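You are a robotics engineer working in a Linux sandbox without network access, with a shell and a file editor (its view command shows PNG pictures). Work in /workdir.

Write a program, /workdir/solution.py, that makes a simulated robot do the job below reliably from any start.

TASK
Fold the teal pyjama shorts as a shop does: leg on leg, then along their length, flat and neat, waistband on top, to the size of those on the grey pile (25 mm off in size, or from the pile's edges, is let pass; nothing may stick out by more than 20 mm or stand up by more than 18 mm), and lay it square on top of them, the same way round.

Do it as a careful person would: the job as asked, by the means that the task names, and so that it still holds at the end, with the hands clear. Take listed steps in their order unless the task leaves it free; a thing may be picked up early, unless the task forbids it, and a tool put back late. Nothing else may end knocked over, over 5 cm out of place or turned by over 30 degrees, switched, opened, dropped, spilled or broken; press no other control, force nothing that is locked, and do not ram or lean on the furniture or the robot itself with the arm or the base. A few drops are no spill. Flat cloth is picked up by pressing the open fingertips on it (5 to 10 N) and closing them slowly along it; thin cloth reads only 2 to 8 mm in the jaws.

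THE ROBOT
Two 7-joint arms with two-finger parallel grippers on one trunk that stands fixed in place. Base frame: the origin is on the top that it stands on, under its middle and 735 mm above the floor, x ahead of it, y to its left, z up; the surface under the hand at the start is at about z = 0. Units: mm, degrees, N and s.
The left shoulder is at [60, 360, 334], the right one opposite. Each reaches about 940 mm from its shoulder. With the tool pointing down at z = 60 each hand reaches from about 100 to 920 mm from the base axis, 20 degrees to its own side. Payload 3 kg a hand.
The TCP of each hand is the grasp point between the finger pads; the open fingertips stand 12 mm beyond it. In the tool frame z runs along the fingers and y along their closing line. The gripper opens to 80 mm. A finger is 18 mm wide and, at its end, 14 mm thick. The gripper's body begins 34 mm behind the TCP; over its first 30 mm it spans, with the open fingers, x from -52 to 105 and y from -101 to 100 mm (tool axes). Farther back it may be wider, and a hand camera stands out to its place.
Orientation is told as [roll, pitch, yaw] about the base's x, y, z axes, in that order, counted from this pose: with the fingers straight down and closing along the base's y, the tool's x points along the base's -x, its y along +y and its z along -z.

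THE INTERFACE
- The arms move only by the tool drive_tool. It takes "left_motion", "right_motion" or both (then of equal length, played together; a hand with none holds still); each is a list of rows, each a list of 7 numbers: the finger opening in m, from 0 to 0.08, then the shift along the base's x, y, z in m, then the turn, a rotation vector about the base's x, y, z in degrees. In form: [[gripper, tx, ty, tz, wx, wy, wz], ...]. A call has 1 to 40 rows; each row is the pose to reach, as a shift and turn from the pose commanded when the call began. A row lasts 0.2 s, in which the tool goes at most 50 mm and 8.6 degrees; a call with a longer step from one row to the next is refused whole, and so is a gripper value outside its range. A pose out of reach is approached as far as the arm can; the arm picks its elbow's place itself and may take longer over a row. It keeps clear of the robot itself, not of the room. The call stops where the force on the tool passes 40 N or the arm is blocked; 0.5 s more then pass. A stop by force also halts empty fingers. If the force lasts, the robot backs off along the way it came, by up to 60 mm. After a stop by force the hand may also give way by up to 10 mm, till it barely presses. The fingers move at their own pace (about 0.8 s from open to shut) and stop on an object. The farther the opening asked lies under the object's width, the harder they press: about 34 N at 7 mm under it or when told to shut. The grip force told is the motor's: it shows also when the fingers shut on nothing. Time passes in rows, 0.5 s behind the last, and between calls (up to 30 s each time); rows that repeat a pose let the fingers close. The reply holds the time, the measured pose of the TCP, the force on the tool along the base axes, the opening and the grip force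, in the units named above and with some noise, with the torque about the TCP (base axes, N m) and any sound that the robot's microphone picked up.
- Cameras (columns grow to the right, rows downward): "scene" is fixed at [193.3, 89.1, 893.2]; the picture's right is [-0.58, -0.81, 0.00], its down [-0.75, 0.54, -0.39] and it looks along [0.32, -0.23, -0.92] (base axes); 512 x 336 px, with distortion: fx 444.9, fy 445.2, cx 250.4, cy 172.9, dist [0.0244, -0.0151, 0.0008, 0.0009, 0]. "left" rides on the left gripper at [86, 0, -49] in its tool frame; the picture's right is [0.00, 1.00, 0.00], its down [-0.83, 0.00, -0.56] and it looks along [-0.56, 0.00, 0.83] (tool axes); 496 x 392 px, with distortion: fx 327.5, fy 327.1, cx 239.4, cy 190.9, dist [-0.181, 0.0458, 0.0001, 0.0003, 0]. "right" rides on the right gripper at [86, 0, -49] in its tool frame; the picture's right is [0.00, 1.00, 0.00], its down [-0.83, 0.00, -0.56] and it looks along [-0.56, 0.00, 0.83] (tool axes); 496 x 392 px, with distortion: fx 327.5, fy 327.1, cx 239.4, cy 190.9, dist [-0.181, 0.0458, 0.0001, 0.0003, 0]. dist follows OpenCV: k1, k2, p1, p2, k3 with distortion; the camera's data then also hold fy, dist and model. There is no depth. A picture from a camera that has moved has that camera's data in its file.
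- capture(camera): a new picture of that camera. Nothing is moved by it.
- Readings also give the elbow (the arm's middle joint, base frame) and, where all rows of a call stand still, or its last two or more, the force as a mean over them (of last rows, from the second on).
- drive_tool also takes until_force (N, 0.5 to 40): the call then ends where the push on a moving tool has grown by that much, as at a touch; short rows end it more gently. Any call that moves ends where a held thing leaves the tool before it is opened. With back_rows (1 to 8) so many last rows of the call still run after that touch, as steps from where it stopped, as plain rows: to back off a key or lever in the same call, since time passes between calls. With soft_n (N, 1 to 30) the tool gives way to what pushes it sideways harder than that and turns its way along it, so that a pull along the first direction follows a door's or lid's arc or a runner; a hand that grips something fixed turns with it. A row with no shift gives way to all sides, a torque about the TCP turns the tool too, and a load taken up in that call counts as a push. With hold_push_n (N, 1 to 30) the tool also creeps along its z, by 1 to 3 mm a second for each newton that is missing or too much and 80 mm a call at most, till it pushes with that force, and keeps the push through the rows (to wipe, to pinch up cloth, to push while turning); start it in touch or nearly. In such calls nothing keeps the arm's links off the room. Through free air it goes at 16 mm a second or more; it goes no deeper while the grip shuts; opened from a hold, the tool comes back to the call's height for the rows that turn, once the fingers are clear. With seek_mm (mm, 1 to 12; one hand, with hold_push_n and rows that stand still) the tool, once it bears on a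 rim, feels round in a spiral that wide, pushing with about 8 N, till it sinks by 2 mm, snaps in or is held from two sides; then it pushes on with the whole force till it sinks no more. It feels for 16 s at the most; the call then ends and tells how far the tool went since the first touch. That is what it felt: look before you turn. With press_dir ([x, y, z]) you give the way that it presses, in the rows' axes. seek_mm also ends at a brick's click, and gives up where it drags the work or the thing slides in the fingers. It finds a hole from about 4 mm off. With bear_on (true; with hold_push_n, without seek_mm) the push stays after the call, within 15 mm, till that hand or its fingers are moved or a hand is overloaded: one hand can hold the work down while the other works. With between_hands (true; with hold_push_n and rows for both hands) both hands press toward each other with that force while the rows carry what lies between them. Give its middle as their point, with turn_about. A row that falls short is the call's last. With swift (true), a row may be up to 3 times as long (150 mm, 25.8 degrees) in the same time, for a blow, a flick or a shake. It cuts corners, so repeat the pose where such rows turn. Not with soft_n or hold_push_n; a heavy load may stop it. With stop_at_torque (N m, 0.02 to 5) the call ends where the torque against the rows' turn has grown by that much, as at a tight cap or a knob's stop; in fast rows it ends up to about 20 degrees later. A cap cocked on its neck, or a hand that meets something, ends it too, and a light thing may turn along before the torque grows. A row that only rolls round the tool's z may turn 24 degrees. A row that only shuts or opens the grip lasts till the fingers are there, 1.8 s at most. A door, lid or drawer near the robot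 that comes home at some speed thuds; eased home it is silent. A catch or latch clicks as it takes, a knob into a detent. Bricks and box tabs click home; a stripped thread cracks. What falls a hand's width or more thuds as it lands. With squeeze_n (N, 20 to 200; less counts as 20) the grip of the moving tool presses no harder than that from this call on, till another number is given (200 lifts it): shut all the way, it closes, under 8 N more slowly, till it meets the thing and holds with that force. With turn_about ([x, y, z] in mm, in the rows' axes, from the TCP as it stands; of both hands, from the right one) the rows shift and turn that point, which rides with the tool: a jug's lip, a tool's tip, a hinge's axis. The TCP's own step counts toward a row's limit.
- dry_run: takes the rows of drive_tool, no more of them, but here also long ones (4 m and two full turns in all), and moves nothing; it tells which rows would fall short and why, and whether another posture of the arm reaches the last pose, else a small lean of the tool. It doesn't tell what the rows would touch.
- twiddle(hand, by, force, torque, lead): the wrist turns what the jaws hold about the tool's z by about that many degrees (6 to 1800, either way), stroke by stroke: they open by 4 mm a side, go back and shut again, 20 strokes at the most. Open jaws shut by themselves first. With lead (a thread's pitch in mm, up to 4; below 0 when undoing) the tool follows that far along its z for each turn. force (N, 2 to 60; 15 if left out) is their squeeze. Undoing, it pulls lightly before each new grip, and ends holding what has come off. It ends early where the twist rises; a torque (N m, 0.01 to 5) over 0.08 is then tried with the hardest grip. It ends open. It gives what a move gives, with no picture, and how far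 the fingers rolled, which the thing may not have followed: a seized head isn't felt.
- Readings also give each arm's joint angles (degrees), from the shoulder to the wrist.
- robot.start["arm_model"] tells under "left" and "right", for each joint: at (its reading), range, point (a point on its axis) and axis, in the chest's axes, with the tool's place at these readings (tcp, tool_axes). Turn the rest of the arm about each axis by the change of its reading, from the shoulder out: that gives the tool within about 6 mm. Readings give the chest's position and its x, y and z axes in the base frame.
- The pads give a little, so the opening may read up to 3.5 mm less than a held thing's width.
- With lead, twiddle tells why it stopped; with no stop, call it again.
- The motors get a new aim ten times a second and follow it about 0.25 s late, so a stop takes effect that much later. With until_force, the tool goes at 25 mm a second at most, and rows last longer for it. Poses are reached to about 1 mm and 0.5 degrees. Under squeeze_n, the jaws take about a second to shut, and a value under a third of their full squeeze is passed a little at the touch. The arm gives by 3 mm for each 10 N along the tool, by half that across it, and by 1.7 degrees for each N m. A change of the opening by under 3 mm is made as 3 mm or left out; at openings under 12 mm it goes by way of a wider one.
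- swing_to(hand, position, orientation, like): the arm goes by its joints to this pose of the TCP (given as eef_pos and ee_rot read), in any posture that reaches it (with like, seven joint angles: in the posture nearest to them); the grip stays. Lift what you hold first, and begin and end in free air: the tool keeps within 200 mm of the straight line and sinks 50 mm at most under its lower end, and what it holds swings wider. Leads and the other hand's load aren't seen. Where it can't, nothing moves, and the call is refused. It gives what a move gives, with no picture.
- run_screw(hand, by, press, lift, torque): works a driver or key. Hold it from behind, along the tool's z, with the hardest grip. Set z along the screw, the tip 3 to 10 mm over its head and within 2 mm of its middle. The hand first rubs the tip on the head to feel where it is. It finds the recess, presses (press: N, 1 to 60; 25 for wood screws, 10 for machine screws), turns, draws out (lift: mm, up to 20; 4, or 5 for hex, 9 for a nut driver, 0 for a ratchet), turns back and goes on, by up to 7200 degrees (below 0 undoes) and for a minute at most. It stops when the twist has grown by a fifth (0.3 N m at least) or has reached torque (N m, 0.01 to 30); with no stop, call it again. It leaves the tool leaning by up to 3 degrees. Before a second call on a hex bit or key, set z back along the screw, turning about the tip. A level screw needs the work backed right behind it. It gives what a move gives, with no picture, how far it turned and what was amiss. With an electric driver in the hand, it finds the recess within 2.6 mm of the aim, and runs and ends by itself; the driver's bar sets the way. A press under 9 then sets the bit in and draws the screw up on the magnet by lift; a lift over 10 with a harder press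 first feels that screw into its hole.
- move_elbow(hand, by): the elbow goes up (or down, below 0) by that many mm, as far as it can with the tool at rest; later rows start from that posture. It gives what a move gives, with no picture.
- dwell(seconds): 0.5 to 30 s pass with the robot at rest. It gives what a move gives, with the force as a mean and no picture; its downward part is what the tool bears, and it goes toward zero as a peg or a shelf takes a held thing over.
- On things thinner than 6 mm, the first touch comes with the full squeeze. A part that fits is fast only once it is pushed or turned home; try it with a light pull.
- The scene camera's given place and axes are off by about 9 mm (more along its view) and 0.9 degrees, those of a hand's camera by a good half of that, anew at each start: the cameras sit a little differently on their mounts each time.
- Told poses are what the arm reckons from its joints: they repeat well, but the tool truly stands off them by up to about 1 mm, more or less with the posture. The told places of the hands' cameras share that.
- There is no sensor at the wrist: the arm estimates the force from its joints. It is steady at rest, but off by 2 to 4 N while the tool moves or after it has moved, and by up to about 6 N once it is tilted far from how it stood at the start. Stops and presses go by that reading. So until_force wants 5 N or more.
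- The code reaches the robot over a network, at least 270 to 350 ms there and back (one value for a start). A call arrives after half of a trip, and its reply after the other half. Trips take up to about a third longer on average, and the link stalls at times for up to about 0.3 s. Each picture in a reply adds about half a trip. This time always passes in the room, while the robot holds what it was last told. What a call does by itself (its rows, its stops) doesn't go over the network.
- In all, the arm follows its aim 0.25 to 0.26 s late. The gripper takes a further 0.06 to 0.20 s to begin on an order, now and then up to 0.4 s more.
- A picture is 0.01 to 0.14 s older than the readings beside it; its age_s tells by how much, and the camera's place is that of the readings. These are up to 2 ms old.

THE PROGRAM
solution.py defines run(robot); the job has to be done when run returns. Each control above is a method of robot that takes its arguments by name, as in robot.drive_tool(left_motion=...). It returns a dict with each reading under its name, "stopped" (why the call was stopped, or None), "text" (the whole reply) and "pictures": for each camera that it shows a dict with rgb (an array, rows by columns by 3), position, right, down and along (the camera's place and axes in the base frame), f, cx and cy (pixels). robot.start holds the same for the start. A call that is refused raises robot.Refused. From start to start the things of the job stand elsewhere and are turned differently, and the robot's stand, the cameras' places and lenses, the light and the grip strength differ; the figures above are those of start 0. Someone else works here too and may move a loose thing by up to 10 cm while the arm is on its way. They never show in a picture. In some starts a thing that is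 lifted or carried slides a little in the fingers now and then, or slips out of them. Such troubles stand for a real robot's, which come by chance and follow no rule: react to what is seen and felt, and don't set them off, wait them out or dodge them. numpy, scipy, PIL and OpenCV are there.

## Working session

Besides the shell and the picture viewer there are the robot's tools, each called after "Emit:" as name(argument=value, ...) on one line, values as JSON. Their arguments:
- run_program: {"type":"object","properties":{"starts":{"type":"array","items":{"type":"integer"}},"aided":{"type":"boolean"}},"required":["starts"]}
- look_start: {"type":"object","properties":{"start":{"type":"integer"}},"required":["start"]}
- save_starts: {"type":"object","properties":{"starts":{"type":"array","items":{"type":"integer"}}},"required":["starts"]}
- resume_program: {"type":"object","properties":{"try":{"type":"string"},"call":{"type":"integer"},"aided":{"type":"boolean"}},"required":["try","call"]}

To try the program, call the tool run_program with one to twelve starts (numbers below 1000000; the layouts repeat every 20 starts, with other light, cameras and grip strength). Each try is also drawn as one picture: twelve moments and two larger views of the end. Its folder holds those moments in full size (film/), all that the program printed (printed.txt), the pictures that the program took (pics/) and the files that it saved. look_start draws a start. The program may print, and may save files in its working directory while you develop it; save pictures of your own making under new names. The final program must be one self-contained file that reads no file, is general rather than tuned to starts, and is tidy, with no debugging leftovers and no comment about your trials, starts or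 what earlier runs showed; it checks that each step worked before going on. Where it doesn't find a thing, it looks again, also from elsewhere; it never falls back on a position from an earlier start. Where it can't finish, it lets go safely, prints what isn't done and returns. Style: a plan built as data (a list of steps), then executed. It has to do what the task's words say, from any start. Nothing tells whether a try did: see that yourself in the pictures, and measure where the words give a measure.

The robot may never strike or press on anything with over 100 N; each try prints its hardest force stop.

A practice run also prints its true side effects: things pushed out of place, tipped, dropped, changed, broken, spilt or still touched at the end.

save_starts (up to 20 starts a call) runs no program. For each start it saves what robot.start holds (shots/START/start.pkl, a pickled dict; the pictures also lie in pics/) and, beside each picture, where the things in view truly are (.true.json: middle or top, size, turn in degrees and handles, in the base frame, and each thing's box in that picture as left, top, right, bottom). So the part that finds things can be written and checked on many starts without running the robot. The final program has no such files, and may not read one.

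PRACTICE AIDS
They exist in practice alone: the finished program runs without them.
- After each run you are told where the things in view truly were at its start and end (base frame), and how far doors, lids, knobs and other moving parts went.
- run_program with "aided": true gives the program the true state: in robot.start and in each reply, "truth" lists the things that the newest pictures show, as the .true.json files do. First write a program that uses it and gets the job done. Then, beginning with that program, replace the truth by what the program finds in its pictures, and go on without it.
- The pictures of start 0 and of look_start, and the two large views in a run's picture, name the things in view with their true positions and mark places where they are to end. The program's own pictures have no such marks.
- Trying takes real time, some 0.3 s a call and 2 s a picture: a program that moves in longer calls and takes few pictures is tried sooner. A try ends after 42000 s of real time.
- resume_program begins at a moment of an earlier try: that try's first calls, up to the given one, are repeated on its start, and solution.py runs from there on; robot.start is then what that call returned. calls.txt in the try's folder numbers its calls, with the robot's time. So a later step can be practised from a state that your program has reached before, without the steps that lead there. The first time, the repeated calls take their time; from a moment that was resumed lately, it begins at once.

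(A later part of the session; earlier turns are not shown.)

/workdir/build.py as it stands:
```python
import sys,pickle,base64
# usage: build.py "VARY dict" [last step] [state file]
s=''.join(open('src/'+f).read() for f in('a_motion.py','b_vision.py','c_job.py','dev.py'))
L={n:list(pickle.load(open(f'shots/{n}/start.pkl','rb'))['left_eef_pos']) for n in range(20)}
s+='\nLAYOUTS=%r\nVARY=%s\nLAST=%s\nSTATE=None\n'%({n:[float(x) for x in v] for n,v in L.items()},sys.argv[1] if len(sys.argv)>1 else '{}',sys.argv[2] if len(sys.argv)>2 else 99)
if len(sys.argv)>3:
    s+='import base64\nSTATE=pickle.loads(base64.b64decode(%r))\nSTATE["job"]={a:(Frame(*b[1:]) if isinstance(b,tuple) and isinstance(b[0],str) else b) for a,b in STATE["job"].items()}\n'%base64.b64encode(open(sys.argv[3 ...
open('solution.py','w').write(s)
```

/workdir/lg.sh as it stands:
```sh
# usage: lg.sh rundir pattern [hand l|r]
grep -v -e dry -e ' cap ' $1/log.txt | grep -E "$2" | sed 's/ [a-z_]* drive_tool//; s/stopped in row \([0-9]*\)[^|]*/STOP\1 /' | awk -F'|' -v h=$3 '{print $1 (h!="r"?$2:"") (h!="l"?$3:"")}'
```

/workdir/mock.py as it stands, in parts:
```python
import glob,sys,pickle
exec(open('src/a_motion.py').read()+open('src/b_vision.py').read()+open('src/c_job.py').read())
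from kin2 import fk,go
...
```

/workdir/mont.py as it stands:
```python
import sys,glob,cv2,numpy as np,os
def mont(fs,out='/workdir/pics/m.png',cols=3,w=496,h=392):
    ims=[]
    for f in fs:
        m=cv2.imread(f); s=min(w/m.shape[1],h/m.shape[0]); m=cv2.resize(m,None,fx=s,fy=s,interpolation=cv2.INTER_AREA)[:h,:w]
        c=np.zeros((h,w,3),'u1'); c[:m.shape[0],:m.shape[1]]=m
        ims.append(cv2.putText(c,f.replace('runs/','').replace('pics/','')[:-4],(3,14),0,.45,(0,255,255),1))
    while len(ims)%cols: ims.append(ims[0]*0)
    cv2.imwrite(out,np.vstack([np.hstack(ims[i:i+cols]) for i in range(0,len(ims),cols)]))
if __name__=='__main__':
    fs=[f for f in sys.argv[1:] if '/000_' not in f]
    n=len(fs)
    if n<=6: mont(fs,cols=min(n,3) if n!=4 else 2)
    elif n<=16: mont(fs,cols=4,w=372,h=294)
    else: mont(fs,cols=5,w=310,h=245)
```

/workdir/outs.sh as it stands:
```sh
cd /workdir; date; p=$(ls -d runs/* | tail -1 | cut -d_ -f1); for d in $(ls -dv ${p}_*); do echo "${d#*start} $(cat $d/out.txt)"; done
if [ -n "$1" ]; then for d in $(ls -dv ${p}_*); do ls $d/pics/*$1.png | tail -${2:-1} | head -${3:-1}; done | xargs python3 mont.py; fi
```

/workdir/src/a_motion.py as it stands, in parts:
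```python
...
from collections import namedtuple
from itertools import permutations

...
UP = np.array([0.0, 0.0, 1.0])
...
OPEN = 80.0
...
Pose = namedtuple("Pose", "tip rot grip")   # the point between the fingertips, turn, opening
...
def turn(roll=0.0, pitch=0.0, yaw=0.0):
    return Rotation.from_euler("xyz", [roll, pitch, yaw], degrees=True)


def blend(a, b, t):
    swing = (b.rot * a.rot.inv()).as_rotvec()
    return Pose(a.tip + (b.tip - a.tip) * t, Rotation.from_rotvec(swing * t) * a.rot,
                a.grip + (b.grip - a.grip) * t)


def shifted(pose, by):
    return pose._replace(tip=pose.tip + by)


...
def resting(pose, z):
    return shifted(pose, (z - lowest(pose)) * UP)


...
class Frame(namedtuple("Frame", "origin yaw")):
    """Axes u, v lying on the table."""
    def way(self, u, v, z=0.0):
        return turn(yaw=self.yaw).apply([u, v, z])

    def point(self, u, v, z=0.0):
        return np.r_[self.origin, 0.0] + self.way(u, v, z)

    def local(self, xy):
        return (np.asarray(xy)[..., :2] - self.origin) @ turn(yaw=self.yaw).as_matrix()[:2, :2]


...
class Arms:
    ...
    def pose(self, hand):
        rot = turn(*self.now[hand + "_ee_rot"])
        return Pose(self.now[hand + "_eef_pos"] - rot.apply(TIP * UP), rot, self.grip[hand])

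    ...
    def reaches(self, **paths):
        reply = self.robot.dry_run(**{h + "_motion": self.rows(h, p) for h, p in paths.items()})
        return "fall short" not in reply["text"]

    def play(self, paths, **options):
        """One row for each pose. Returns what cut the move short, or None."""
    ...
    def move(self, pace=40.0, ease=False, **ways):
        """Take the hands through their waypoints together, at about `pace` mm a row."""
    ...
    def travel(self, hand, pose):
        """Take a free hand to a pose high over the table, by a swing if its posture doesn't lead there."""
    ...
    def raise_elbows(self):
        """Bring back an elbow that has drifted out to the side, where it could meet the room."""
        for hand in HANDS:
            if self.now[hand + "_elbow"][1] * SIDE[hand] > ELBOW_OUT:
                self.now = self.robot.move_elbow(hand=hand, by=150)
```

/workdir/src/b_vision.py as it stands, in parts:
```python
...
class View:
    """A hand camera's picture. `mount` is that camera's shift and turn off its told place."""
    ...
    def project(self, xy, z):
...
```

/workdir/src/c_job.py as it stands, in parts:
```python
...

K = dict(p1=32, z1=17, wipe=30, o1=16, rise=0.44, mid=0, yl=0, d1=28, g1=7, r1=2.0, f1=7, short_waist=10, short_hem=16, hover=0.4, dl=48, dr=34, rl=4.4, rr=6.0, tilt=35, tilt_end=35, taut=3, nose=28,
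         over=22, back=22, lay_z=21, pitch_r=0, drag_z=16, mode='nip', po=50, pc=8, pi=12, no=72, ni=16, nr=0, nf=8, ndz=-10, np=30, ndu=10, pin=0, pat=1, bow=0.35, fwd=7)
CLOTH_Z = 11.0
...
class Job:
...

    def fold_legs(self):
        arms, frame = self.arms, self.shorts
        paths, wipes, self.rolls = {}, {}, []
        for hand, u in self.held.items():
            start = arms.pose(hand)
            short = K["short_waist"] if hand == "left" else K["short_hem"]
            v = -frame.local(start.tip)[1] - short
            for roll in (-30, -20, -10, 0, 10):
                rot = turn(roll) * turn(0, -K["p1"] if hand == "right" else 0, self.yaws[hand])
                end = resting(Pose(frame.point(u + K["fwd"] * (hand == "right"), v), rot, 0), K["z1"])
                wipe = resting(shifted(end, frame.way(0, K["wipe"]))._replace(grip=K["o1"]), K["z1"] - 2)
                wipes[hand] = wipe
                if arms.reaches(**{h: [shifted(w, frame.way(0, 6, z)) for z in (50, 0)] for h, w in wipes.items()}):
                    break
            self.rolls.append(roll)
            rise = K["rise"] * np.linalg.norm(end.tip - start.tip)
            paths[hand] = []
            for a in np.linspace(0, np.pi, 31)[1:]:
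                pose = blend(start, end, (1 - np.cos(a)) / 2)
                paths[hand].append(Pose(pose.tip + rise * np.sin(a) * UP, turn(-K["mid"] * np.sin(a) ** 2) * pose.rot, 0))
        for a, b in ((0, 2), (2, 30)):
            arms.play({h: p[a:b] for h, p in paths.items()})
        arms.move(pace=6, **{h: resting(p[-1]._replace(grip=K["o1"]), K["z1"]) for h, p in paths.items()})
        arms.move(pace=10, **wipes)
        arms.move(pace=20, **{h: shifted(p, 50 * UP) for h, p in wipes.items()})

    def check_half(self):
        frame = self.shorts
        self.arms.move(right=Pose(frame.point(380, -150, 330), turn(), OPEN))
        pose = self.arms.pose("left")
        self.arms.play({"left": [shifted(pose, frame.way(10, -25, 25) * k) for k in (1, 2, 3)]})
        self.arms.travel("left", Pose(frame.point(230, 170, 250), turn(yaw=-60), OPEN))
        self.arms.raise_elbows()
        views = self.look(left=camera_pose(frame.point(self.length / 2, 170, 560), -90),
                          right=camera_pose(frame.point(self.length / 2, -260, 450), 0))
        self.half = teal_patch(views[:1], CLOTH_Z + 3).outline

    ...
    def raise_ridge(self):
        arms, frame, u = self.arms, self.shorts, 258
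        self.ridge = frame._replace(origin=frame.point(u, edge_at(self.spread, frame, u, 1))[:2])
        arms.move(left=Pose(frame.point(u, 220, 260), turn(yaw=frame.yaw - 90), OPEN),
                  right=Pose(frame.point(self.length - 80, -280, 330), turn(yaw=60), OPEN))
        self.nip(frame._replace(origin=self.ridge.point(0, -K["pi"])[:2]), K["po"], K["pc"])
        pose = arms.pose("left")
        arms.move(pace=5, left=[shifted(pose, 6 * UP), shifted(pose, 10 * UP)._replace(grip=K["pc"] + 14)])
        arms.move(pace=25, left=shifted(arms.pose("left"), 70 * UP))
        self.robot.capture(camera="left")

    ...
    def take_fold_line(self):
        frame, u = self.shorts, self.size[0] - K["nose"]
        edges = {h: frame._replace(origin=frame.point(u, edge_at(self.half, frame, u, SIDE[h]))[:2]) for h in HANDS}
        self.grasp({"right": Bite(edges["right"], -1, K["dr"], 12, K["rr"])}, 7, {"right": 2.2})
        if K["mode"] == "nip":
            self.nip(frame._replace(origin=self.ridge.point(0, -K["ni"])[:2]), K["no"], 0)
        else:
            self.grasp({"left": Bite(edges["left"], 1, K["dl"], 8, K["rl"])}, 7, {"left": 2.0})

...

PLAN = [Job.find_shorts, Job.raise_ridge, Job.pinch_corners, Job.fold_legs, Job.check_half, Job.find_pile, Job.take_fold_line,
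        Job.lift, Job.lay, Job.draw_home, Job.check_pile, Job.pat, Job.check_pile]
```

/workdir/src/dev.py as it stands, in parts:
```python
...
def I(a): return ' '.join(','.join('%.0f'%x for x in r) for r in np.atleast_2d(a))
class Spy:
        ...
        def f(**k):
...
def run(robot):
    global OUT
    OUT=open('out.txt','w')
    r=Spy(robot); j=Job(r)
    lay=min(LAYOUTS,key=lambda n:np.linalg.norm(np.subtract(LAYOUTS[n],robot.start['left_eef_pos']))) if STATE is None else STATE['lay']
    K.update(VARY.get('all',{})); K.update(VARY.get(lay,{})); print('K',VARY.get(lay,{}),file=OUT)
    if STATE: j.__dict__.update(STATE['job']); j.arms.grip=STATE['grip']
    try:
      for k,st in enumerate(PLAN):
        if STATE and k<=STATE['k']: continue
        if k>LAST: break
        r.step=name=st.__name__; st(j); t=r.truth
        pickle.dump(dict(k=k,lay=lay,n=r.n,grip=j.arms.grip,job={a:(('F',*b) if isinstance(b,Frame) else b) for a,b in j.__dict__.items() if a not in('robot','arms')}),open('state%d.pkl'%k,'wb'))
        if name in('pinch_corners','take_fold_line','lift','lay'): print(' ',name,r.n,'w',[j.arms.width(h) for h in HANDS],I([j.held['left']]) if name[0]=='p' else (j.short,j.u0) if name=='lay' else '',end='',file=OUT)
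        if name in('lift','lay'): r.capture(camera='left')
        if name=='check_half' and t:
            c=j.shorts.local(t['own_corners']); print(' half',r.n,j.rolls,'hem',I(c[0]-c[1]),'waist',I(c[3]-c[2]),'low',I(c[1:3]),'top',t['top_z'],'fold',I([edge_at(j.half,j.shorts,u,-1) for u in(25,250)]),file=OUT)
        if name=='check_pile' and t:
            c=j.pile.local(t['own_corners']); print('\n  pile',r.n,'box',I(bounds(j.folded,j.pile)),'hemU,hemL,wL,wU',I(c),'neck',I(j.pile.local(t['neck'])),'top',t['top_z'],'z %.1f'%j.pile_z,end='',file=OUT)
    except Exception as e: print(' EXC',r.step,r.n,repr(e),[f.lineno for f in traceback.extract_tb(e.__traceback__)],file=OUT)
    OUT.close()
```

View /workdir/pics/m.png

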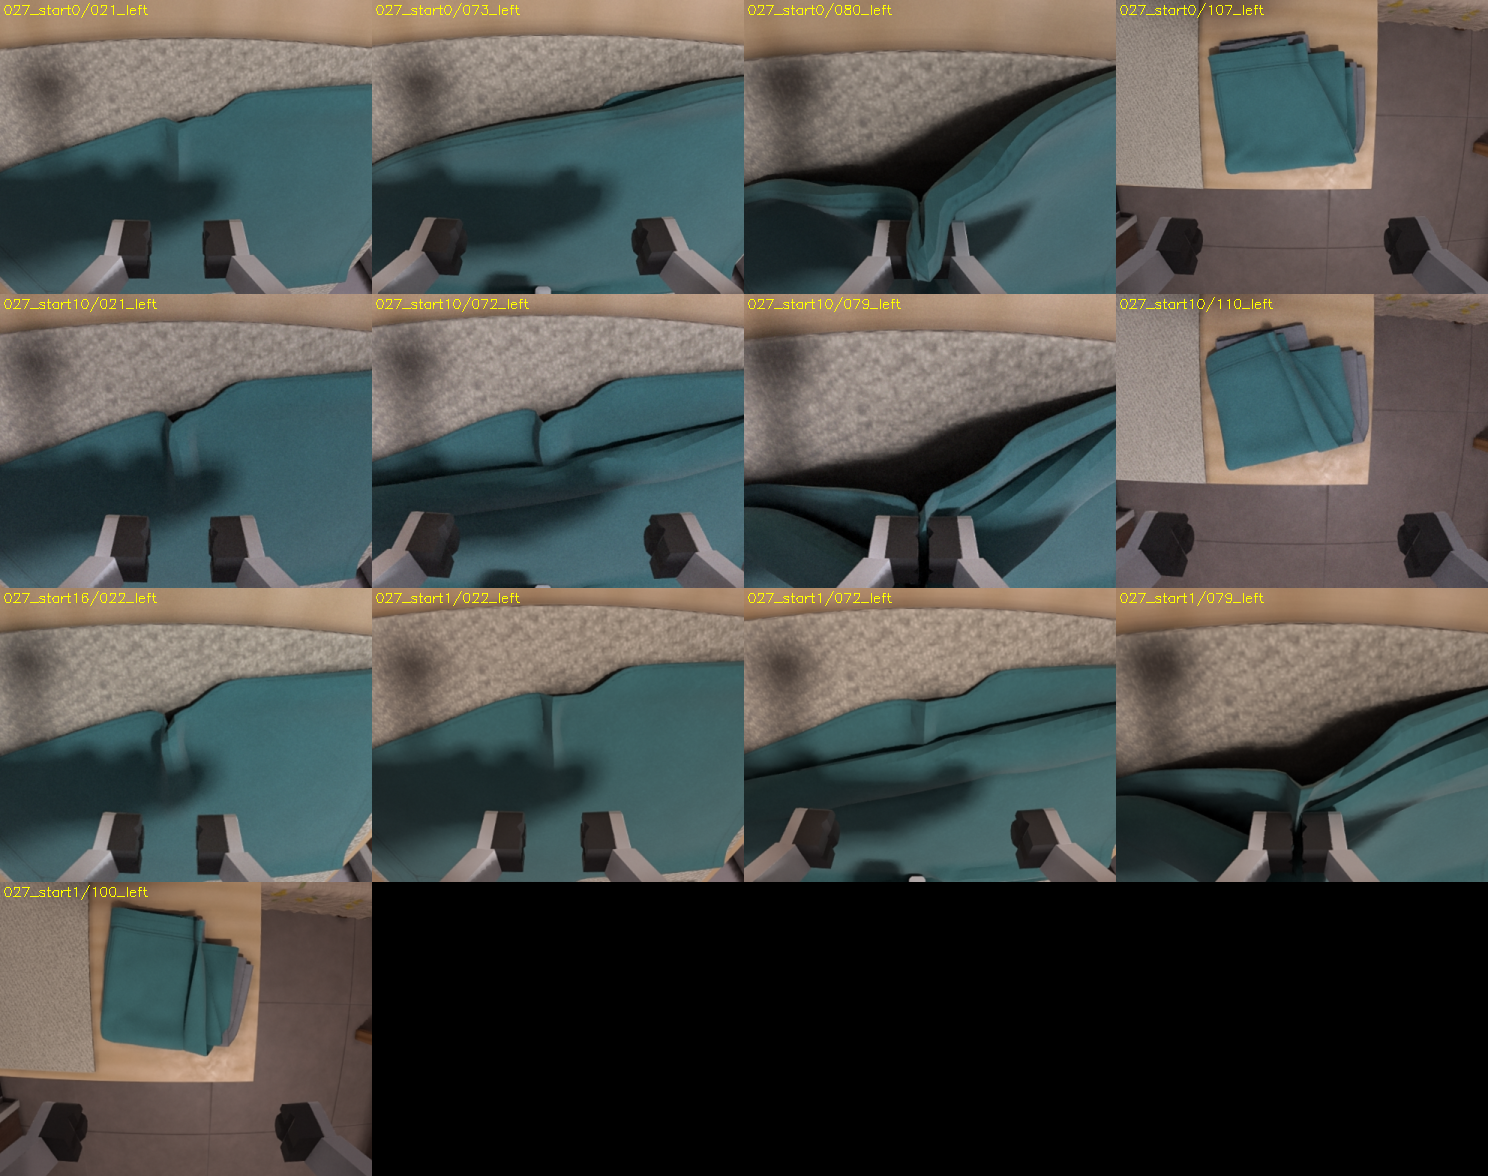

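```bash
cd /workdir && python3 - <<'E'
import cv2,numpy as np,glob
a=cv2.imread('runs/027_start0/pics/107_left.png')[20:260,100:360]
a=cv2.resize(a,None,fx=2,fy=2,interpolation=cv2.INTER_CUBIC)
fs=[sorted(glob.glob(f'runs/027_start{s}/pics/*left.png'))[-8] for s in(0,10,1)]
b=[cv2.resize(cv2.imread(f)[10:250,80:410],None,fx=1,fy=1) for f in fs]
c=cv2.resize(cv2.imread(sorted(glob.glob('runs/027_start10/film/*'))[4]),(330,240))
cv2.imwrite('pics/m.png',np.hstack([a,np.vstack(b[:2]),np.vstack([b[2],c])]))
E
sh lg.sh runs/027_start10 'fold_legs' | cut -c1-150;  sh lg.sh runs/027_start0 'fold_legs|lay|draw' | cut -c1-150; grep cap runs/027_start0/log.txt | tail -5
```

```text
33 t 54.4   l 253 -217 52.7 r 8 -0 -0 f 1 -0 -2 w 8.6 e 123  r 662 -332 71.8 r 5 0 -0 f -3 1 -1 w 2.2 e -315
34 t 61.4   l 254 120 34.9 r -30 0 -0 f 2 0 4 w 8.6 e 209  r 664 222 34.9 r 12 -32 -6 f -4 -2 1 w 2.2 e -100
35 t 62.8   l 253 120 38.5 r -30 0 -0 f 0 -1 1 w 15.8 e 216  r 665 221 35.2 r 12 -32 -6 f -3 -2 1 w 15.8 e -101
36 t 64.5   l 254 151 36.8 r -30 0 -0 f 1 -2 2 w 15.8 e 225  r 665 252 34.1 r 11 -31 -6 f -2 -2 1 w 15.8 e -103
37 t 66.1   l 255 151 86.2 r -30 -0 -0 f -0 -1 2 w 15.8 e 337  r 665 252 82.3 r 12 -31 -6 f -2 -1 -1 w 15.8 e -100
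32 t 54.1   l 244 -233 53.1 r 8 0 -1 f 1 1 -1 w 8.4 e 118  r 651 -355 71.3 r 5 -0 -1 f -0 0 0 w 2.0 e -330
33 t 61.0   l 253 104 34.8 r -30 -1 -1 f 3 2 1 w 8.4 e 222  r 665 198 35.9 r 12 -32 -7 f -0 0 3 w 2.0 e -107
34 t 62.9   l 251 104 38.2 r -30 -1 -1 f 1 2 0 w 15.4 e 228  r 664 197 33.8 r 12 -31 -8 f 3 0 2 w 16.2 e -106
35 t 64.6   l 252 135 36.1 r -30 -1 -1 f 0 -1 1 w 15.2 e 238  r 665 228 33.6 r 12 -31 -8 f 2 -0 2 w 16.2 e -103
36 t 66.1   l 252 135 86.7 r -30 -1 -1 f 1 0 0 w 15.2 e 316  r 666 228 83.1 r 12 -31 -7 f 2 0 1 w 16.2 e -106
73 t 134.6   l 310 506 324.0 r 0 0 -84 f -0 0 -0 w 4.8 e 435  r 336 281 331.6 r 35 0 6 f 0 0 0 w 3.6 e -223
74 lay dwell t 136.5   l 310 506 324.1 r 0 0 -84 f -0 0 -0 w 4.8 e 435  r 336 281 331.6 r 35 0 6 f 0 0 0 w 3.6 e -223
75 t 142.4   l 594 539 64.2 r -30 -0 -84 f -2 2 -0 w 4.8 e 334  r 604 308 63.8 r 35 -0 6 f 1 -1 2 w 3.6 e -125
77 t 144.4   l 594 539 64.4 r -30 -0 -84 f -2 2 -0 w 4.8 e 334  r 605 297 67.2 r 35 -0 6 f 1 -1 2 w 35.6 e -130
78 t 146.1   l 594 539 64.3 r -30 -0 -84 f -2 2 -0 w 4.8 e 334  r 611 244 106.0 r 35 0 7 f -0 -2 2 w 35.6 e -162
79 t 148.4   l 624 586 58.4 r -30 -0 -84 f -0 -1 -1 w 4.8 e 369  r 611 244 106.0 r 35 0 7 f 0 -2 2 w 35.6 e -161
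80 t 149.8   l 625 586 64.6 r -30 -0 -84 f -1 -0 -1 w 23.8 e 369  r 611 244 106.0 r 35 0 7 f 0 -2 2 w 35.6 e -161
81 t 151.5   l 668 592 64.6 r -30 0 -84 f 0 2 -1 w 23.8 e 392  r 611 244 106.0 r 35 0 7 f 0 -2 2 w 35.6 e -161
82 t 155.6   l 668 591 214.5 r -30 -0 -84 f -0 1 -0 w 23.8 e 391  r 521 -169 261.8 r 0 -0 -0 f -0 1 1 w 79.6 e -338
56 take_fold_line cap left 702,255,24 695,248,8 229,137,11 230,136,41 top 41.0
61 lift cap left 650,276,16 671,252,13 234,137,10 259,164,35 top 94.0
63 lift cap left 556,271,140 474,248,102 473,122,67 416,148,96 top 340.0
76 lay cap left 446,581,34 387,548,42 353,423,27 367,456,66 top 79.0
84 check_pile cap left 444,601,34 411,586,39 383,467,35 397,502,61 top 81.0
```

View /workdir/pics/m.png

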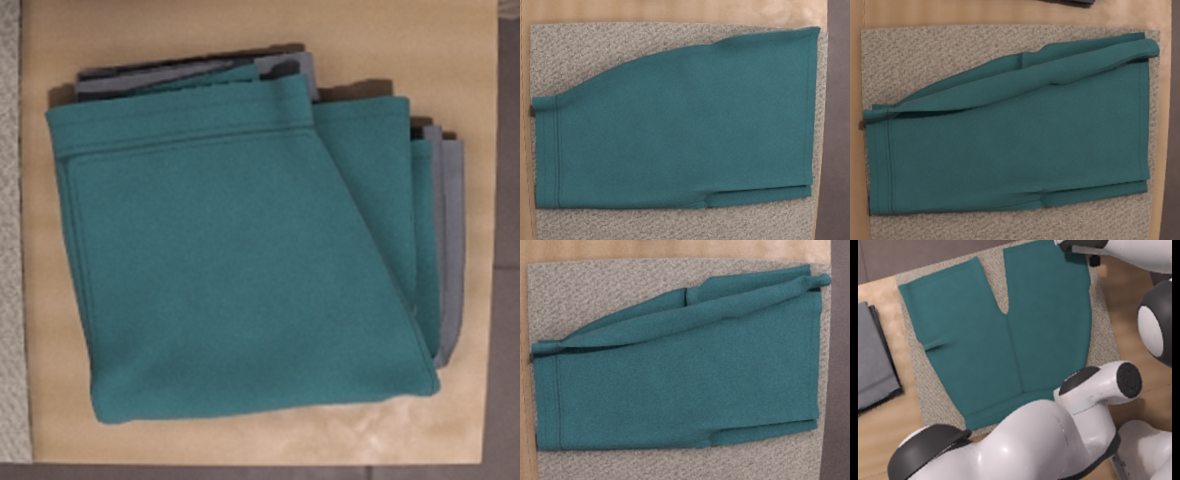

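```bash
cd /workdir && python3 - <<'E'
p='src/c_job.py'; s=open(p).read()
s=s.replace("po=50, pc=8, pi=12, no=72, ni=16","ur=276, ug=258, sz=19, po=56, pc=8, pi=12, no=48, ni=13")
s=s.replace("short_waist=10, short_hem=16","short_waist=12, short_hem=22").replace("fwd=7","fwd=10")
s=s.replace("self.arms, self.shorts, 258","self.arms, self.shorts, K['ur']")
s=s.replace('frame, u = self.shorts, self.size[0] - K["nose"]','frame, u = self.shorts, K["ug"]')
s=s.replace("nose=28,\n         over=22, back=22","nose=34,\n         over=34, back=30")
i=s.index("    def fold_legs(");j=s.index("    def check_half(")
s=s[:i]+'''    def arc(self, hand, roll, pitch):
        """A hand's way over the middle line with its corner, then out from under the edge and up."""
        frame, start = self.shorts, self.arms.pose(hand)
        short = K["short_waist"] if hand == "left" else K["short_hem"]
        place = frame.point(self.held[hand] + K["fwd"] * (hand == "right"), -frame.local(start.tip)[1] - short)
        end = resting(Pose(place, turn(roll) * turn(0, pitch, self.yaws[hand]), 0), K["z1"])
        rise = K["rise"] * np.linalg.norm(end.tip - start.tip)
        over = [shifted(blend(start, end, (1 - np.cos(a)) / 2), rise * np.sin(a) * UP) for a in np.linspace(0, np.pi, 29)[1:]]
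        loose = resting(end._replace(grip=K["o1"]), K["z1"])
        wiped = shifted(loose, frame.way(0, K["wipe"], -2))
        return over + [blend(a, b, t) for a, b in ((end, loose), (loose, wiped), (wiped, shifted(wiped, 50 * UP)))
                       for t in (0.25, 0.5, 0.75, 1)]

    def fold_legs(self):
        arms = self.arms
        for roll, pitch in product((-30, -20, -10, 0), (-32, -20)):
            paths = {"left": self.arc("left", roll, 0), "right": self.arc("right", 10, pitch)}
            if arms.reaches(**paths):
                break
        self.rolls = roll, pitch
        for a, b in ((0, 2), (2, 28), (28, 32), (32, 36), (36, 40)):
            arms.play({h: p[a:b] for h, p in paths.items()})

    def smooth_edge(self):
        arms, frame = self.arms, self.shorts
        arms.move(right=Pose(frame.point(380, -150, 330), turn(), OPEN))
        arms.play({"left": [shifted(arms.pose("left"), frame.way(10, -25, 25) * k) for k in (1, 2, 3)]})
        rot = turn(yaw=frame.yaw - 90)
        arms.travel("left", Pose(self.ridge.point(0, -60, 180), rot, OPEN))
        self.robot.capture(camera="left")
        arms.move(pace=25, left=[Pose(self.ridge.point(0, v, z), rot, OPEN) for v, z in ((-130, 60), (-120, K["sz"]), (-100, K["sz"]), (20, K["sz"]), (30, 70))])

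'''+s[j:]
i=s.index("        self.arms.move(right=Pose(frame.point(380");j=s.index("        self.arms.raise_elbows()\n        views")
s=s[:i]+s[j:]
s=s.replace("Job.fold_legs, ","Job.fold_legs, Job.smooth_edge, ")
open(p,'w').write(s)
p='src/a_motion.py'; s=open(p).read()
s=s.replace("import permutations","import permutations, product")
open(p,'w').write(s)
p='src/dev.py'; s=open(p).read()
s=s.replace("        if name=='check_half' and t:","        if name=='smooth_edge' and t:\n            c=j.shorts.local(t['own_corners']); print(' pre',I(c[0]),I(c[3]),t['top_z'],end='',file=OUT)\n        if name=='check_half' and t:")
s=s.replace("'hem',I(c[0]-c[1]),'waist',I(c[3]-c[2]),'low'","I(c[0]),I(c[3]),'low'")
s=s.replace("print(' ',name,r.n,'w',","print('',name[:4],r.n,")
open(p,'w').write(s)
E
cat > sel.py <<'E'
# usage: sel.py "step:idx,..." [crop] -> montage of left pictures of the last batch by step name
import sys,glob,re,cv2,numpy as np,os
from mont import mont
p=os.environ.get('B') or sorted(glob.glob('runs/*'))[-1].split('/')[1].split('_')[0]
fs=[];sel=[x.split(':') for x in sys.argv[1].split(',')]
for d in sorted(glob.glob(f'runs/{p}_*'),key=lambda d:int(d.split('start')[1])):
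    if os.environ.get('S') and d.split('start')[1] not in os.environ['S'].split(','): continue
    caps=[l.split()[1] for l in open(d+'/log.txt') if ' cap ' in l]
    pics=[f for f in sorted(glob.glob(d+'/pics/*.png')) if '/000_' not in f]
    for st,i in sel:
        c=[f for f,n in zip(pics,caps) if n.startswith(st)]
        try: fs.append(c[int(i)])
        except IndexError: fs.append(sorted(glob.glob(d+'/film/*'))[-1])
cols=int(sys.argv[2]) if len(sys.argv)>2 else 4
w=min(496,1500//cols)
mont(fs,cols=cols,w=w,h=w*392//496)
E
python3 build.py "{0:dict(),10:dict(po=64),16:dict(po=50),1:dict(po=64,sz=23,no=42),3:dict(po=72,sz=16),8:dict(no=42)}" 11
```

```text
(no output)
```

Emit:
run_program(starts=[0,10,16,1,3,8], aided=true)

```text
start 0: the program ran to its end; ended at 170 s after 83 calls; force stops 0; side effects: none; picture: runs/028_start0/film.png
truly, at the start (base frame, mm): teal pyjama shorts middle [464.0, -69.0, 10.0], its own corners (two of the hem, then the upper outer ends) [[696.0, -391.0, 13.0], [708.0, 244.0, 13.0], [227.0, 135.0, 14.0], [219.0, -258.0, 18.0]], the middle of its top edge [222.0, -64.0, 9.0], 100% lying open; pressing board middle [462.0, -69.0, 4.0], turned 89.0 degrees; folded grey shorts middle [507.0, 490.0, 24.0], turned 97.0 degrees; folded grey shorts middle [514.0, 488.0, 8.0], turned 95.0 degrees
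truly, at the end (base frame, mm): teal pyjama shorts middle [521.0, 458.0, 43.0], its own corners (two of the hem, then the upper outer ends) [[461.0, 576.0, 33.0], [418.0, 594.0, 45.0], [356.0, 475.0, 33.0], [362.0, 498.0, 55.0]], the middle of its top edge [388.0, 308.0, 56.0], 31% lying open; pressing board middle [462.0, -69.0, 4.0], turned 89.0 degrees

start 10: the program ran to its end; ended at 163 s after 87 calls; force stops 1, the hardest at 40 N; side effects: none; picture: runs/028_start10/film.png
truly, at the start (base frame, mm): teal pyjama shorts middle [469.0, -49.0, 10.0], its own corners (two of the hem, then the upper outer ends) [[707.0, -367.0, 13.0], [708.0, 268.0, 13.0], [228.0, 150.0, 14.0], [228.0, -243.0, 18.0]], the middle of its top edge [227.0, -48.0, 9.0], 100% lying open; pressing board middle [467.0, -49.0, 4.0], turned 90.0 degrees; folded grey shorts middle [504.0, 504.0, 24.0], turned 101.0 degrees
truly, at the end (base frame, mm): teal pyjama shorts middle [515.0, 481.0, 42.0], its own corners (two of the hem, then the upper outer ends) [[444.0, 629.0, 33.0], [418.0, 622.0, 46.0], [357.0, 476.0, 20.0], [364.0, 509.0, 65.0]], the middle of its top edge [394.0, 327.0, 58.0], 32% lying open; pressing board middle [467.0, -49.0, 4.0], turned 90.0 degrees

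start 16: the program ran to its end; ended at 159 s after 77 calls; force stops 0; side effects: none; picture: runs/028_start16/film.png
truly, at the start (base frame, mm): teal pyjama shorts middle [453.0, -169.0, 10.0], its own corners (two of the hem, then the upper outer ends) [[705.0, -476.0, 13.0], [677.0, 158.0, 13.0], [203.0, 18.0, 14.0], [221.0, -375.0, 18.0]], the middle of its top edge [212.0, -180.0, 9.0], 100% lying open; pressing board middle [451.0, -169.0, 4.0], turned 93.0 degrees; folded grey shorts middle [456.0, 402.0, 24.0], turned 86.0 degrees; folded grey shorts middle [464.0, 397.0, 8.0], turned 83.0 degrees
truly, at the end (base frame, mm): teal pyjama shorts middle [465.0, 380.0, 44.0], its own corners (two of the hem, then the upper outer ends) [[413.0, 546.0, 37.0], [391.0, 531.0, 45.0], [303.0, 433.0, 31.0], [316.0, 457.0, 53.0]], the middle of its top edge [297.0, 265.0, 56.0], 32% lying open; pressing board middle [451.0, -169.0, 4.0], turned 93.0 degrees

start 1: the program ran to its end; ended at 172 s after 77 calls; force stops 0; side effects: none; picture: runs/028_start1/film.png
truly, at the start (base frame, mm): teal pyjama shorts middle [448.0, -98.0, 10.0], its own corners (two of the hem, then the upper outer ends) [[686.0, -416.0, 13.0], [686.0, 219.0, 13.0], [207.0, 101.0, 14.0], [207.0, -293.0, 18.0]], the middle of its top edge [206.0, -98.0, 9.0], 100% lying open; pressing board middle [446.0, -98.0, 4.0], turned 90.0 degrees; folded grey shorts middle [482.0, 442.0, 24.0], turned 85.0 degrees; folded grey shorts middle [489.0, 436.0, 8.0], turned 82.0 degrees
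truly, at the end (base frame, mm): teal pyjama shorts middle [488.0, 423.0, 43.0], its own corners (two of the hem, then the upper outer ends) [[485.0, 582.0, 33.0], [428.0, 585.0, 40.0], [331.0, 485.0, 31.0], [343.0, 496.0, 64.0]], the middle of its top edge [316.0, 311.0, 52.0], 32% lying open; pressing board middle [446.0, -98.0, 4.0], turned 90.0 degrees

start 3: the program ran to its end; ended at 177 s after 84 calls; force stops 0; side effects: none; picture: runs/028_start3/film.png
truly, at the start (base frame, mm): teal pyjama shorts middle [416.0, -34.0, 10.0], its own corners (two of the hem, then the upper outer ends) [[656.0, -350.0, 13.0], [652.0, 284.0, 13.0], [173.0, 163.0, 14.0], [176.0, -231.0, 18.0]], the middle of its top edge [174.0, -36.0, 9.0], 100% lying open; pressing board middle [414.0, -34.0, 4.0], turned 90.0 degrees; folded grey shorts middle [467.0, 507.0, 24.0], turned 98.0 degrees; folded grey shorts middle [473.0, 504.0, 8.0], turned 96.0 degrees
truly, at the end (base frame, mm): teal pyjama shorts middle [475.0, 474.0, 42.0], its own corners (two of the hem, then the upper outer ends) [[385.0, 610.0, 34.0], [371.0, 616.0, 44.0], [311.0, 499.0, 28.0], [327.0, 518.0, 57.0]], the middle of its top edge [344.0, 331.0, 54.0], 31% lying open; pressing board middle [414.0, -34.0, 4.0], turned 90.0 degrees

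start 8: the program ran to its end; ended at 161 s after 77 calls; force stops 0; side effects: none; picture: runs/028_start8/film.png
truly, at the start (base frame, mm): teal pyjama shorts middle [431.0, -106.0, 10.0], its own corners (two of the hem, then the upper outer ends) [[663.0, -428.0, 13.0], [676.0, 206.0, 13.0], [194.0, 97.0, 14.0], [187.0, -296.0, 18.0]], the middle of its top edge [190.0, -102.0, 9.0], 100% lying open; folded grey shorts middle [518.0, 451.0, 24.0], turned 89.0 degrees; pressing board middle [430.0, -106.0, 4.0], turned 89.0 degrees; folded grey shorts middle [526.0, 450.0, 8.0], turned 86.0 degrees
truly, at the end (base frame, mm): teal pyjama shorts middle [519.0, 418.0, 43.0], its own corners (two of the hem, then the upper outer ends) [[457.0, 571.0, 34.0], [445.0, 582.0, 50.0], [364.0, 474.0, 31.0], [375.0, 482.0, 54.0]], the middle of its top edge [363.0, 292.0, 49.0], 31% lying open; pressing board middle [430.0, -106.0, 4.0], turned 89.0 degrees
```

```bash
cd /workdir && bash outs.sh | cut -c1-330; python3 sel.py smooth:0,check_half:0,check_pile:0 6
```

```text
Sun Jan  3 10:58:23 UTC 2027
0 K {}
 nip 10.4  STOP 14 raise_ridge 18 (left hand): the held thing left t fl 7.7,6.7 pinc 26 [8.4, 2.0] 25 pre 483,277 8,180 51.0 half 41 (-30, -32) 474,269 4,200 low 467,318 9,201 top 39.0 fold 12,18
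 fl 7.1 nip 13.6 take 57 [9.8, 3.8]  lift 60 [4.4, 3.8]  lay 74 [4.4, 3.8] (64, -30)
  pile 83 box -12,-15 279,292 hemU,hemL,wL,wU 101,252 60,274 -15,163 -6,185 neck -1,-7 top 69.0 z 31.4
1 K {'po': 64, 'sz': 23, 'no': 42}
 nip 10.0 fl 7.6,7.7 pinc 27 [7.7, 2.2] 25 pre 463,266 9,183 50.0 half 43 (-30, -32) 474,322 4,201 low 454,326 6,202 top 35.0 fold 13,20
 fl 9.0 nip 12.7 take 59 [6.4, 4.6]  lift 62 [5.0, 4.6]  lay 68 [5.0, 4.4] (0, -30)
  pile 77 box -16,4 274,310 hemU,hemL,wL,wU 126,298 69,295 -16,185 -6,197 neck -12,10 top 68.0 z 31.7
3 K {'po': 72, 'sz': 16}
 nip 10.1 fl 7.3,7.1 pinc 26 [9.0, 2.0] 25  REACH 31 fold_legs 
left hand row 26 (row 26: the arm would meet the other arm; short by 5.0
 pre 480,293 5,194 39.0 half 43 (-20, -32) 480,295 5,197 low 467,318 2,201 top 38.0 fold 10,17
 fl 7.5 nip 12.4 take 59 [7.5, 3.9]  lift 62 [6.9, 3.6]  lay 75 [6.5, 3.6] (56, -30)
  pile 84 box -17,-3 273,285 hemU,hemL,wL,wU 70,274 57,282 -18,174 0,191 neck -8,3 top 78.0 z 31.0
8 K {'no': 42}
 nip 9.7 fl 6.9,7.1 pinc 27 [7.5, 1.9] 25 pre 482,293 2,197 40.0 half 42 (-30, -32) 481,298 2,198 low 458,322 7,203 top 36.0 fold 10,19
 fl 7.7 nip 12.4 take 58 [5.7, 3.5]  lift 61 [5.7, 3.5]  lay 68 [5.5, 3.5] (8, -30)
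  pile 77 box -16,-5 268,289 hemU,hemL,wL,wU 74,280 61,290 -17,180 -6,188 neck -12,-2 top 73.0 z 31.3
10 K {'po': 64}
 nip 10.0 fl 7.7,7.1 pinc 26 [8.6, 2.2] 25 pre 469,272 11,181 51.0 half 41 (-30, -32) 468,334 7,205 low 454,324 5,201 top 39.0 fold 16,20
 fl 7.4  STOP 52 take_fold_line 3 (right hand): the force on the tool nip 12.5 take 58 [5.8, 7.2]  lift 61 [5.4, 6.5]  lay 78 [5.4, 3.2] (88, -30)
  pile 87 box -14,-7 274,315 hemU,hemL,wL,wU 101,295 74,293 -12,159 1,191 neck -1,6 top 68.0 z 31.5
16 K {'po': 50}
 nip 9.9 fl 7.2,6.7 pinc 27 [8.3, 2.2] 25 pre 477,316 2,196 41.0 half 43 (-30, -32) 477,316 2,197 low 468,319 6,201 top 40.0 fold 12,19
 fl 7.2 nip 12.3 take 59 [6.6, 3.8]  lift 62 [6.1, 3.7]  lay 68 [6.1, 3.7] (0, -30)
  pile 77 box -16,0 279,301 hemU,hemL,wL,wU 82,299 61,282 -17,176 -6,201 neck -8,8 top 75.0 z 32.0
```

View /workdir/pics/m.png

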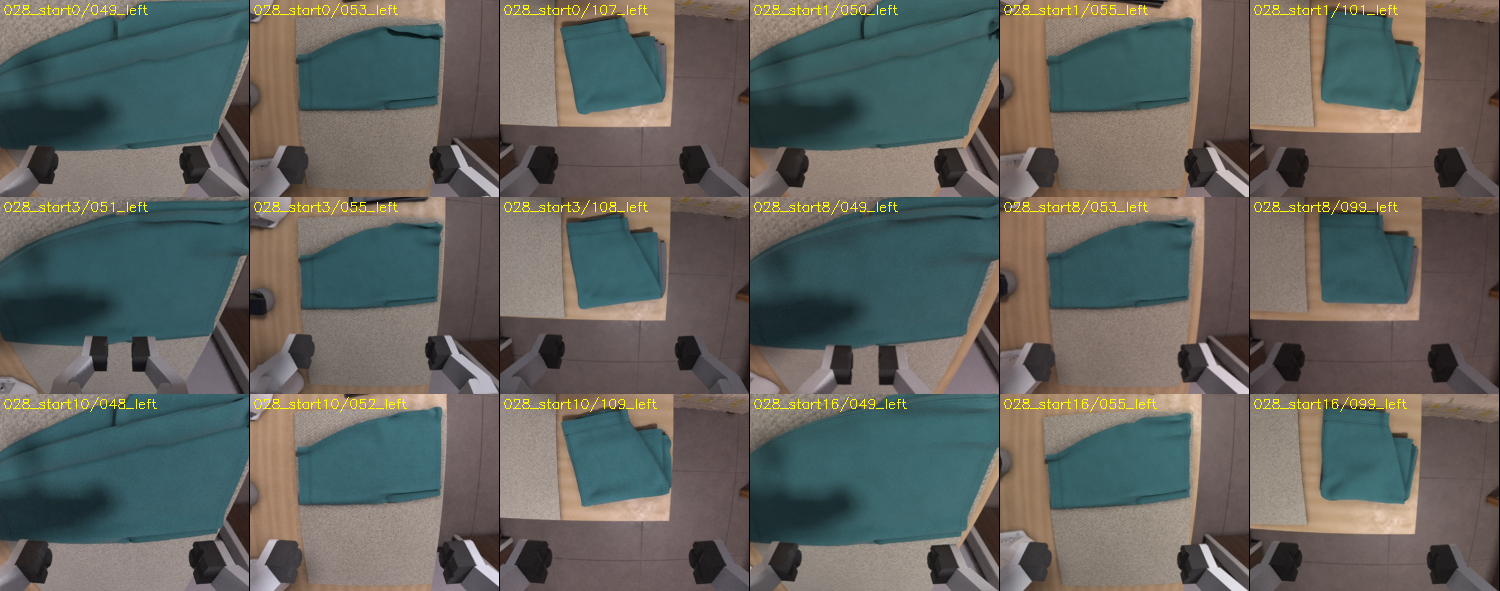

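```bash
cd /workdir && cat lib0.py | head -12; cat > top.py <<'E'
# usage: top.py step idx [half] -> rectified views of the last batch
import sys,glob,os,pickle,json
exec(open('src/a_motion.py').read()+open('src/b_vision.py').read())
def load(f):
    d=json.load(open(f[:-4]+'.json')); d=d.get('camera',d) if isinstance(d.get('camera'),dict) else d
    d['rgb']=cv2.imread(f)[...,::-1]; return d
p=os.environ.get('B') or sorted(glob.glob('runs/*'))[-1].split('/')[1].split('_')[0]
ims=[]; half=sys.argv[1].startswith('check_half'); sc=float(os.environ.get('Z',0.72 if half else 0.95))
for d in sorted(glob.glob(f'runs/{p}_*'),key=lambda d:int(d.split('start')[1])):
    n=d.split('start')[1]
    if os.environ.get('S') and n not in os.environ['S'].split(','): continue
    caps=[l.split()[1] for l in open(d+'/log.txt') if ' cap ' in l]
    pics=[f for f in sorted(glob.glob(d+'/pics/*.png')) if '/000_' not in f]
    c=[f for f,s in zip(pics,caps) if s.startswith(sys.argv[1]) and 'left' in f]
    if not c: continue
    J=pickle.load(open(max(glob.glob(d+'/state*.pkl'),key=lambda f:int(f.split('state')[1][:-4])),'rb'))['job']
    F=Frame(*J['shorts' if half else 'pile'][1:]); v=View(load(c[int(sys.argv[2])]),J['mounts']['left'])
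    u1,v1,z=(510,345,14) if half else (315,350,44)
    U,V=np.meshgrid(np.arange(u1,-38,-1/sc),np.arange(v1,-38,-1/sc),indexing='ij')
    xy=F.origin+U[...,None]*F.way(1,0)[:2]+V[...,None]*F.way(0,1)[:2]
    m=cv2.remap(cv2.imread(c[int(sys.argv[2])]),v.project(xy,z).astype('f4'),None,cv2.INTER_CUBIC)
    m=np.clip(m*1.45,0,255).astype('u1')
    if not half: cv2.rectangle(m,(int((v1-314)*sc),int((u1-277)*sc)),(int((v1+3)*sc),int((u1+1)*sc)),(0,0,255),1)
    ims.append(cv2.putText(m,n,(4,16),0,.55,(0,255,255),2))
cols=min(len(ims),1500//ims[0].shape[1])
cols=-(-len(ims)//-(-len(ims)//cols))
while len(ims)%cols: ims.append(ims[0]*0)
cv2.imwrite('pics/m.png',np.vstack([np.hstack(ims[i:i+cols]) for i in range(0,len(ims),cols)]))
E
python3 top.py check_pile -1
```

```text
import pickle,json,cv2,numpy as np
def project(p,P):
    d=P-np.asarray(p['position'])
    z=d@np.asarray(p['along']); x=d@np.asarray(p['right'])/z; y=d@np.asarray(p['down'])/z
    k1,k2,p1,p2,k3=p.get('dist',[0]*5)
    r=x*x+y*y; g=1+k1*r+k2*r*r+k3*r**3
    u=x*g+2*p1*x*y+p2*(r+2*x*x); v=y*g+p1*(r+2*y*y)+2*p2*x*y
    u=u*p['f']+p['cx']; v=v*p.get('fy',p['f'])+p['cy']
    bad=(z<=0)|(r>2)
    return np.where(bad,-99,u),np.where(bad,-99,v)
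def ortho(p,z,x0=100,x1=800,y0=-500,y1=750,s=1):
    X,Y=np.meshgrid(np.arange(x1,x0,-s),np.arange(y1,y0,-s),indexing='ij')
```

View /workdir/pics/m.png

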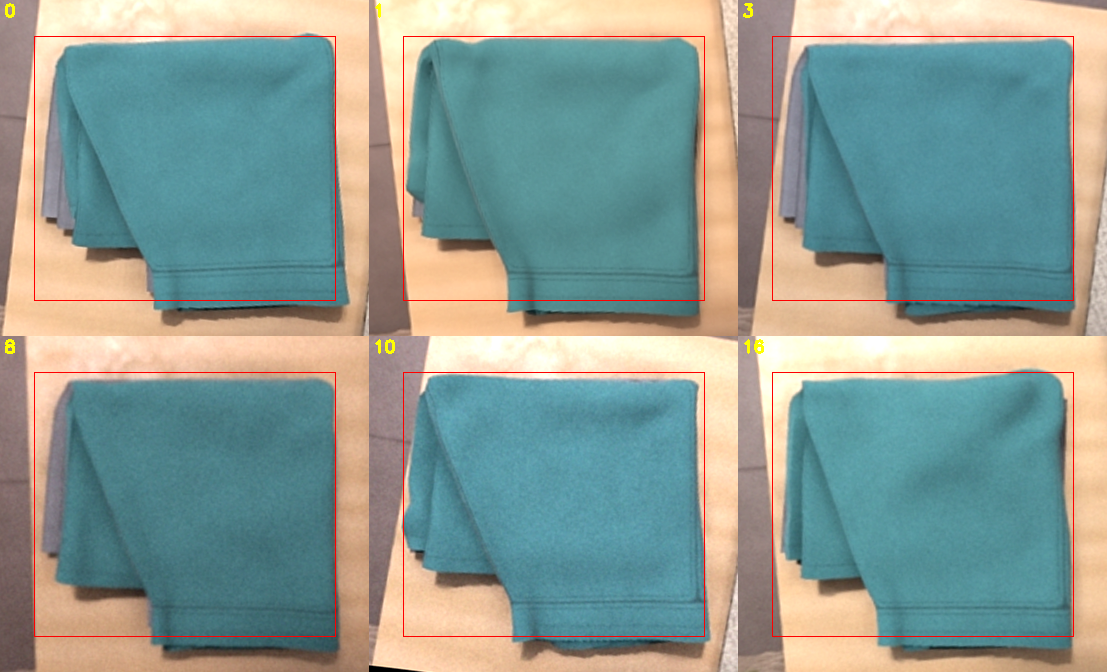

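```bash
cd /workdir && S=0,3,8,10 Z=0.95 python3 top.py check_half 0
```

```text
(no output)
```

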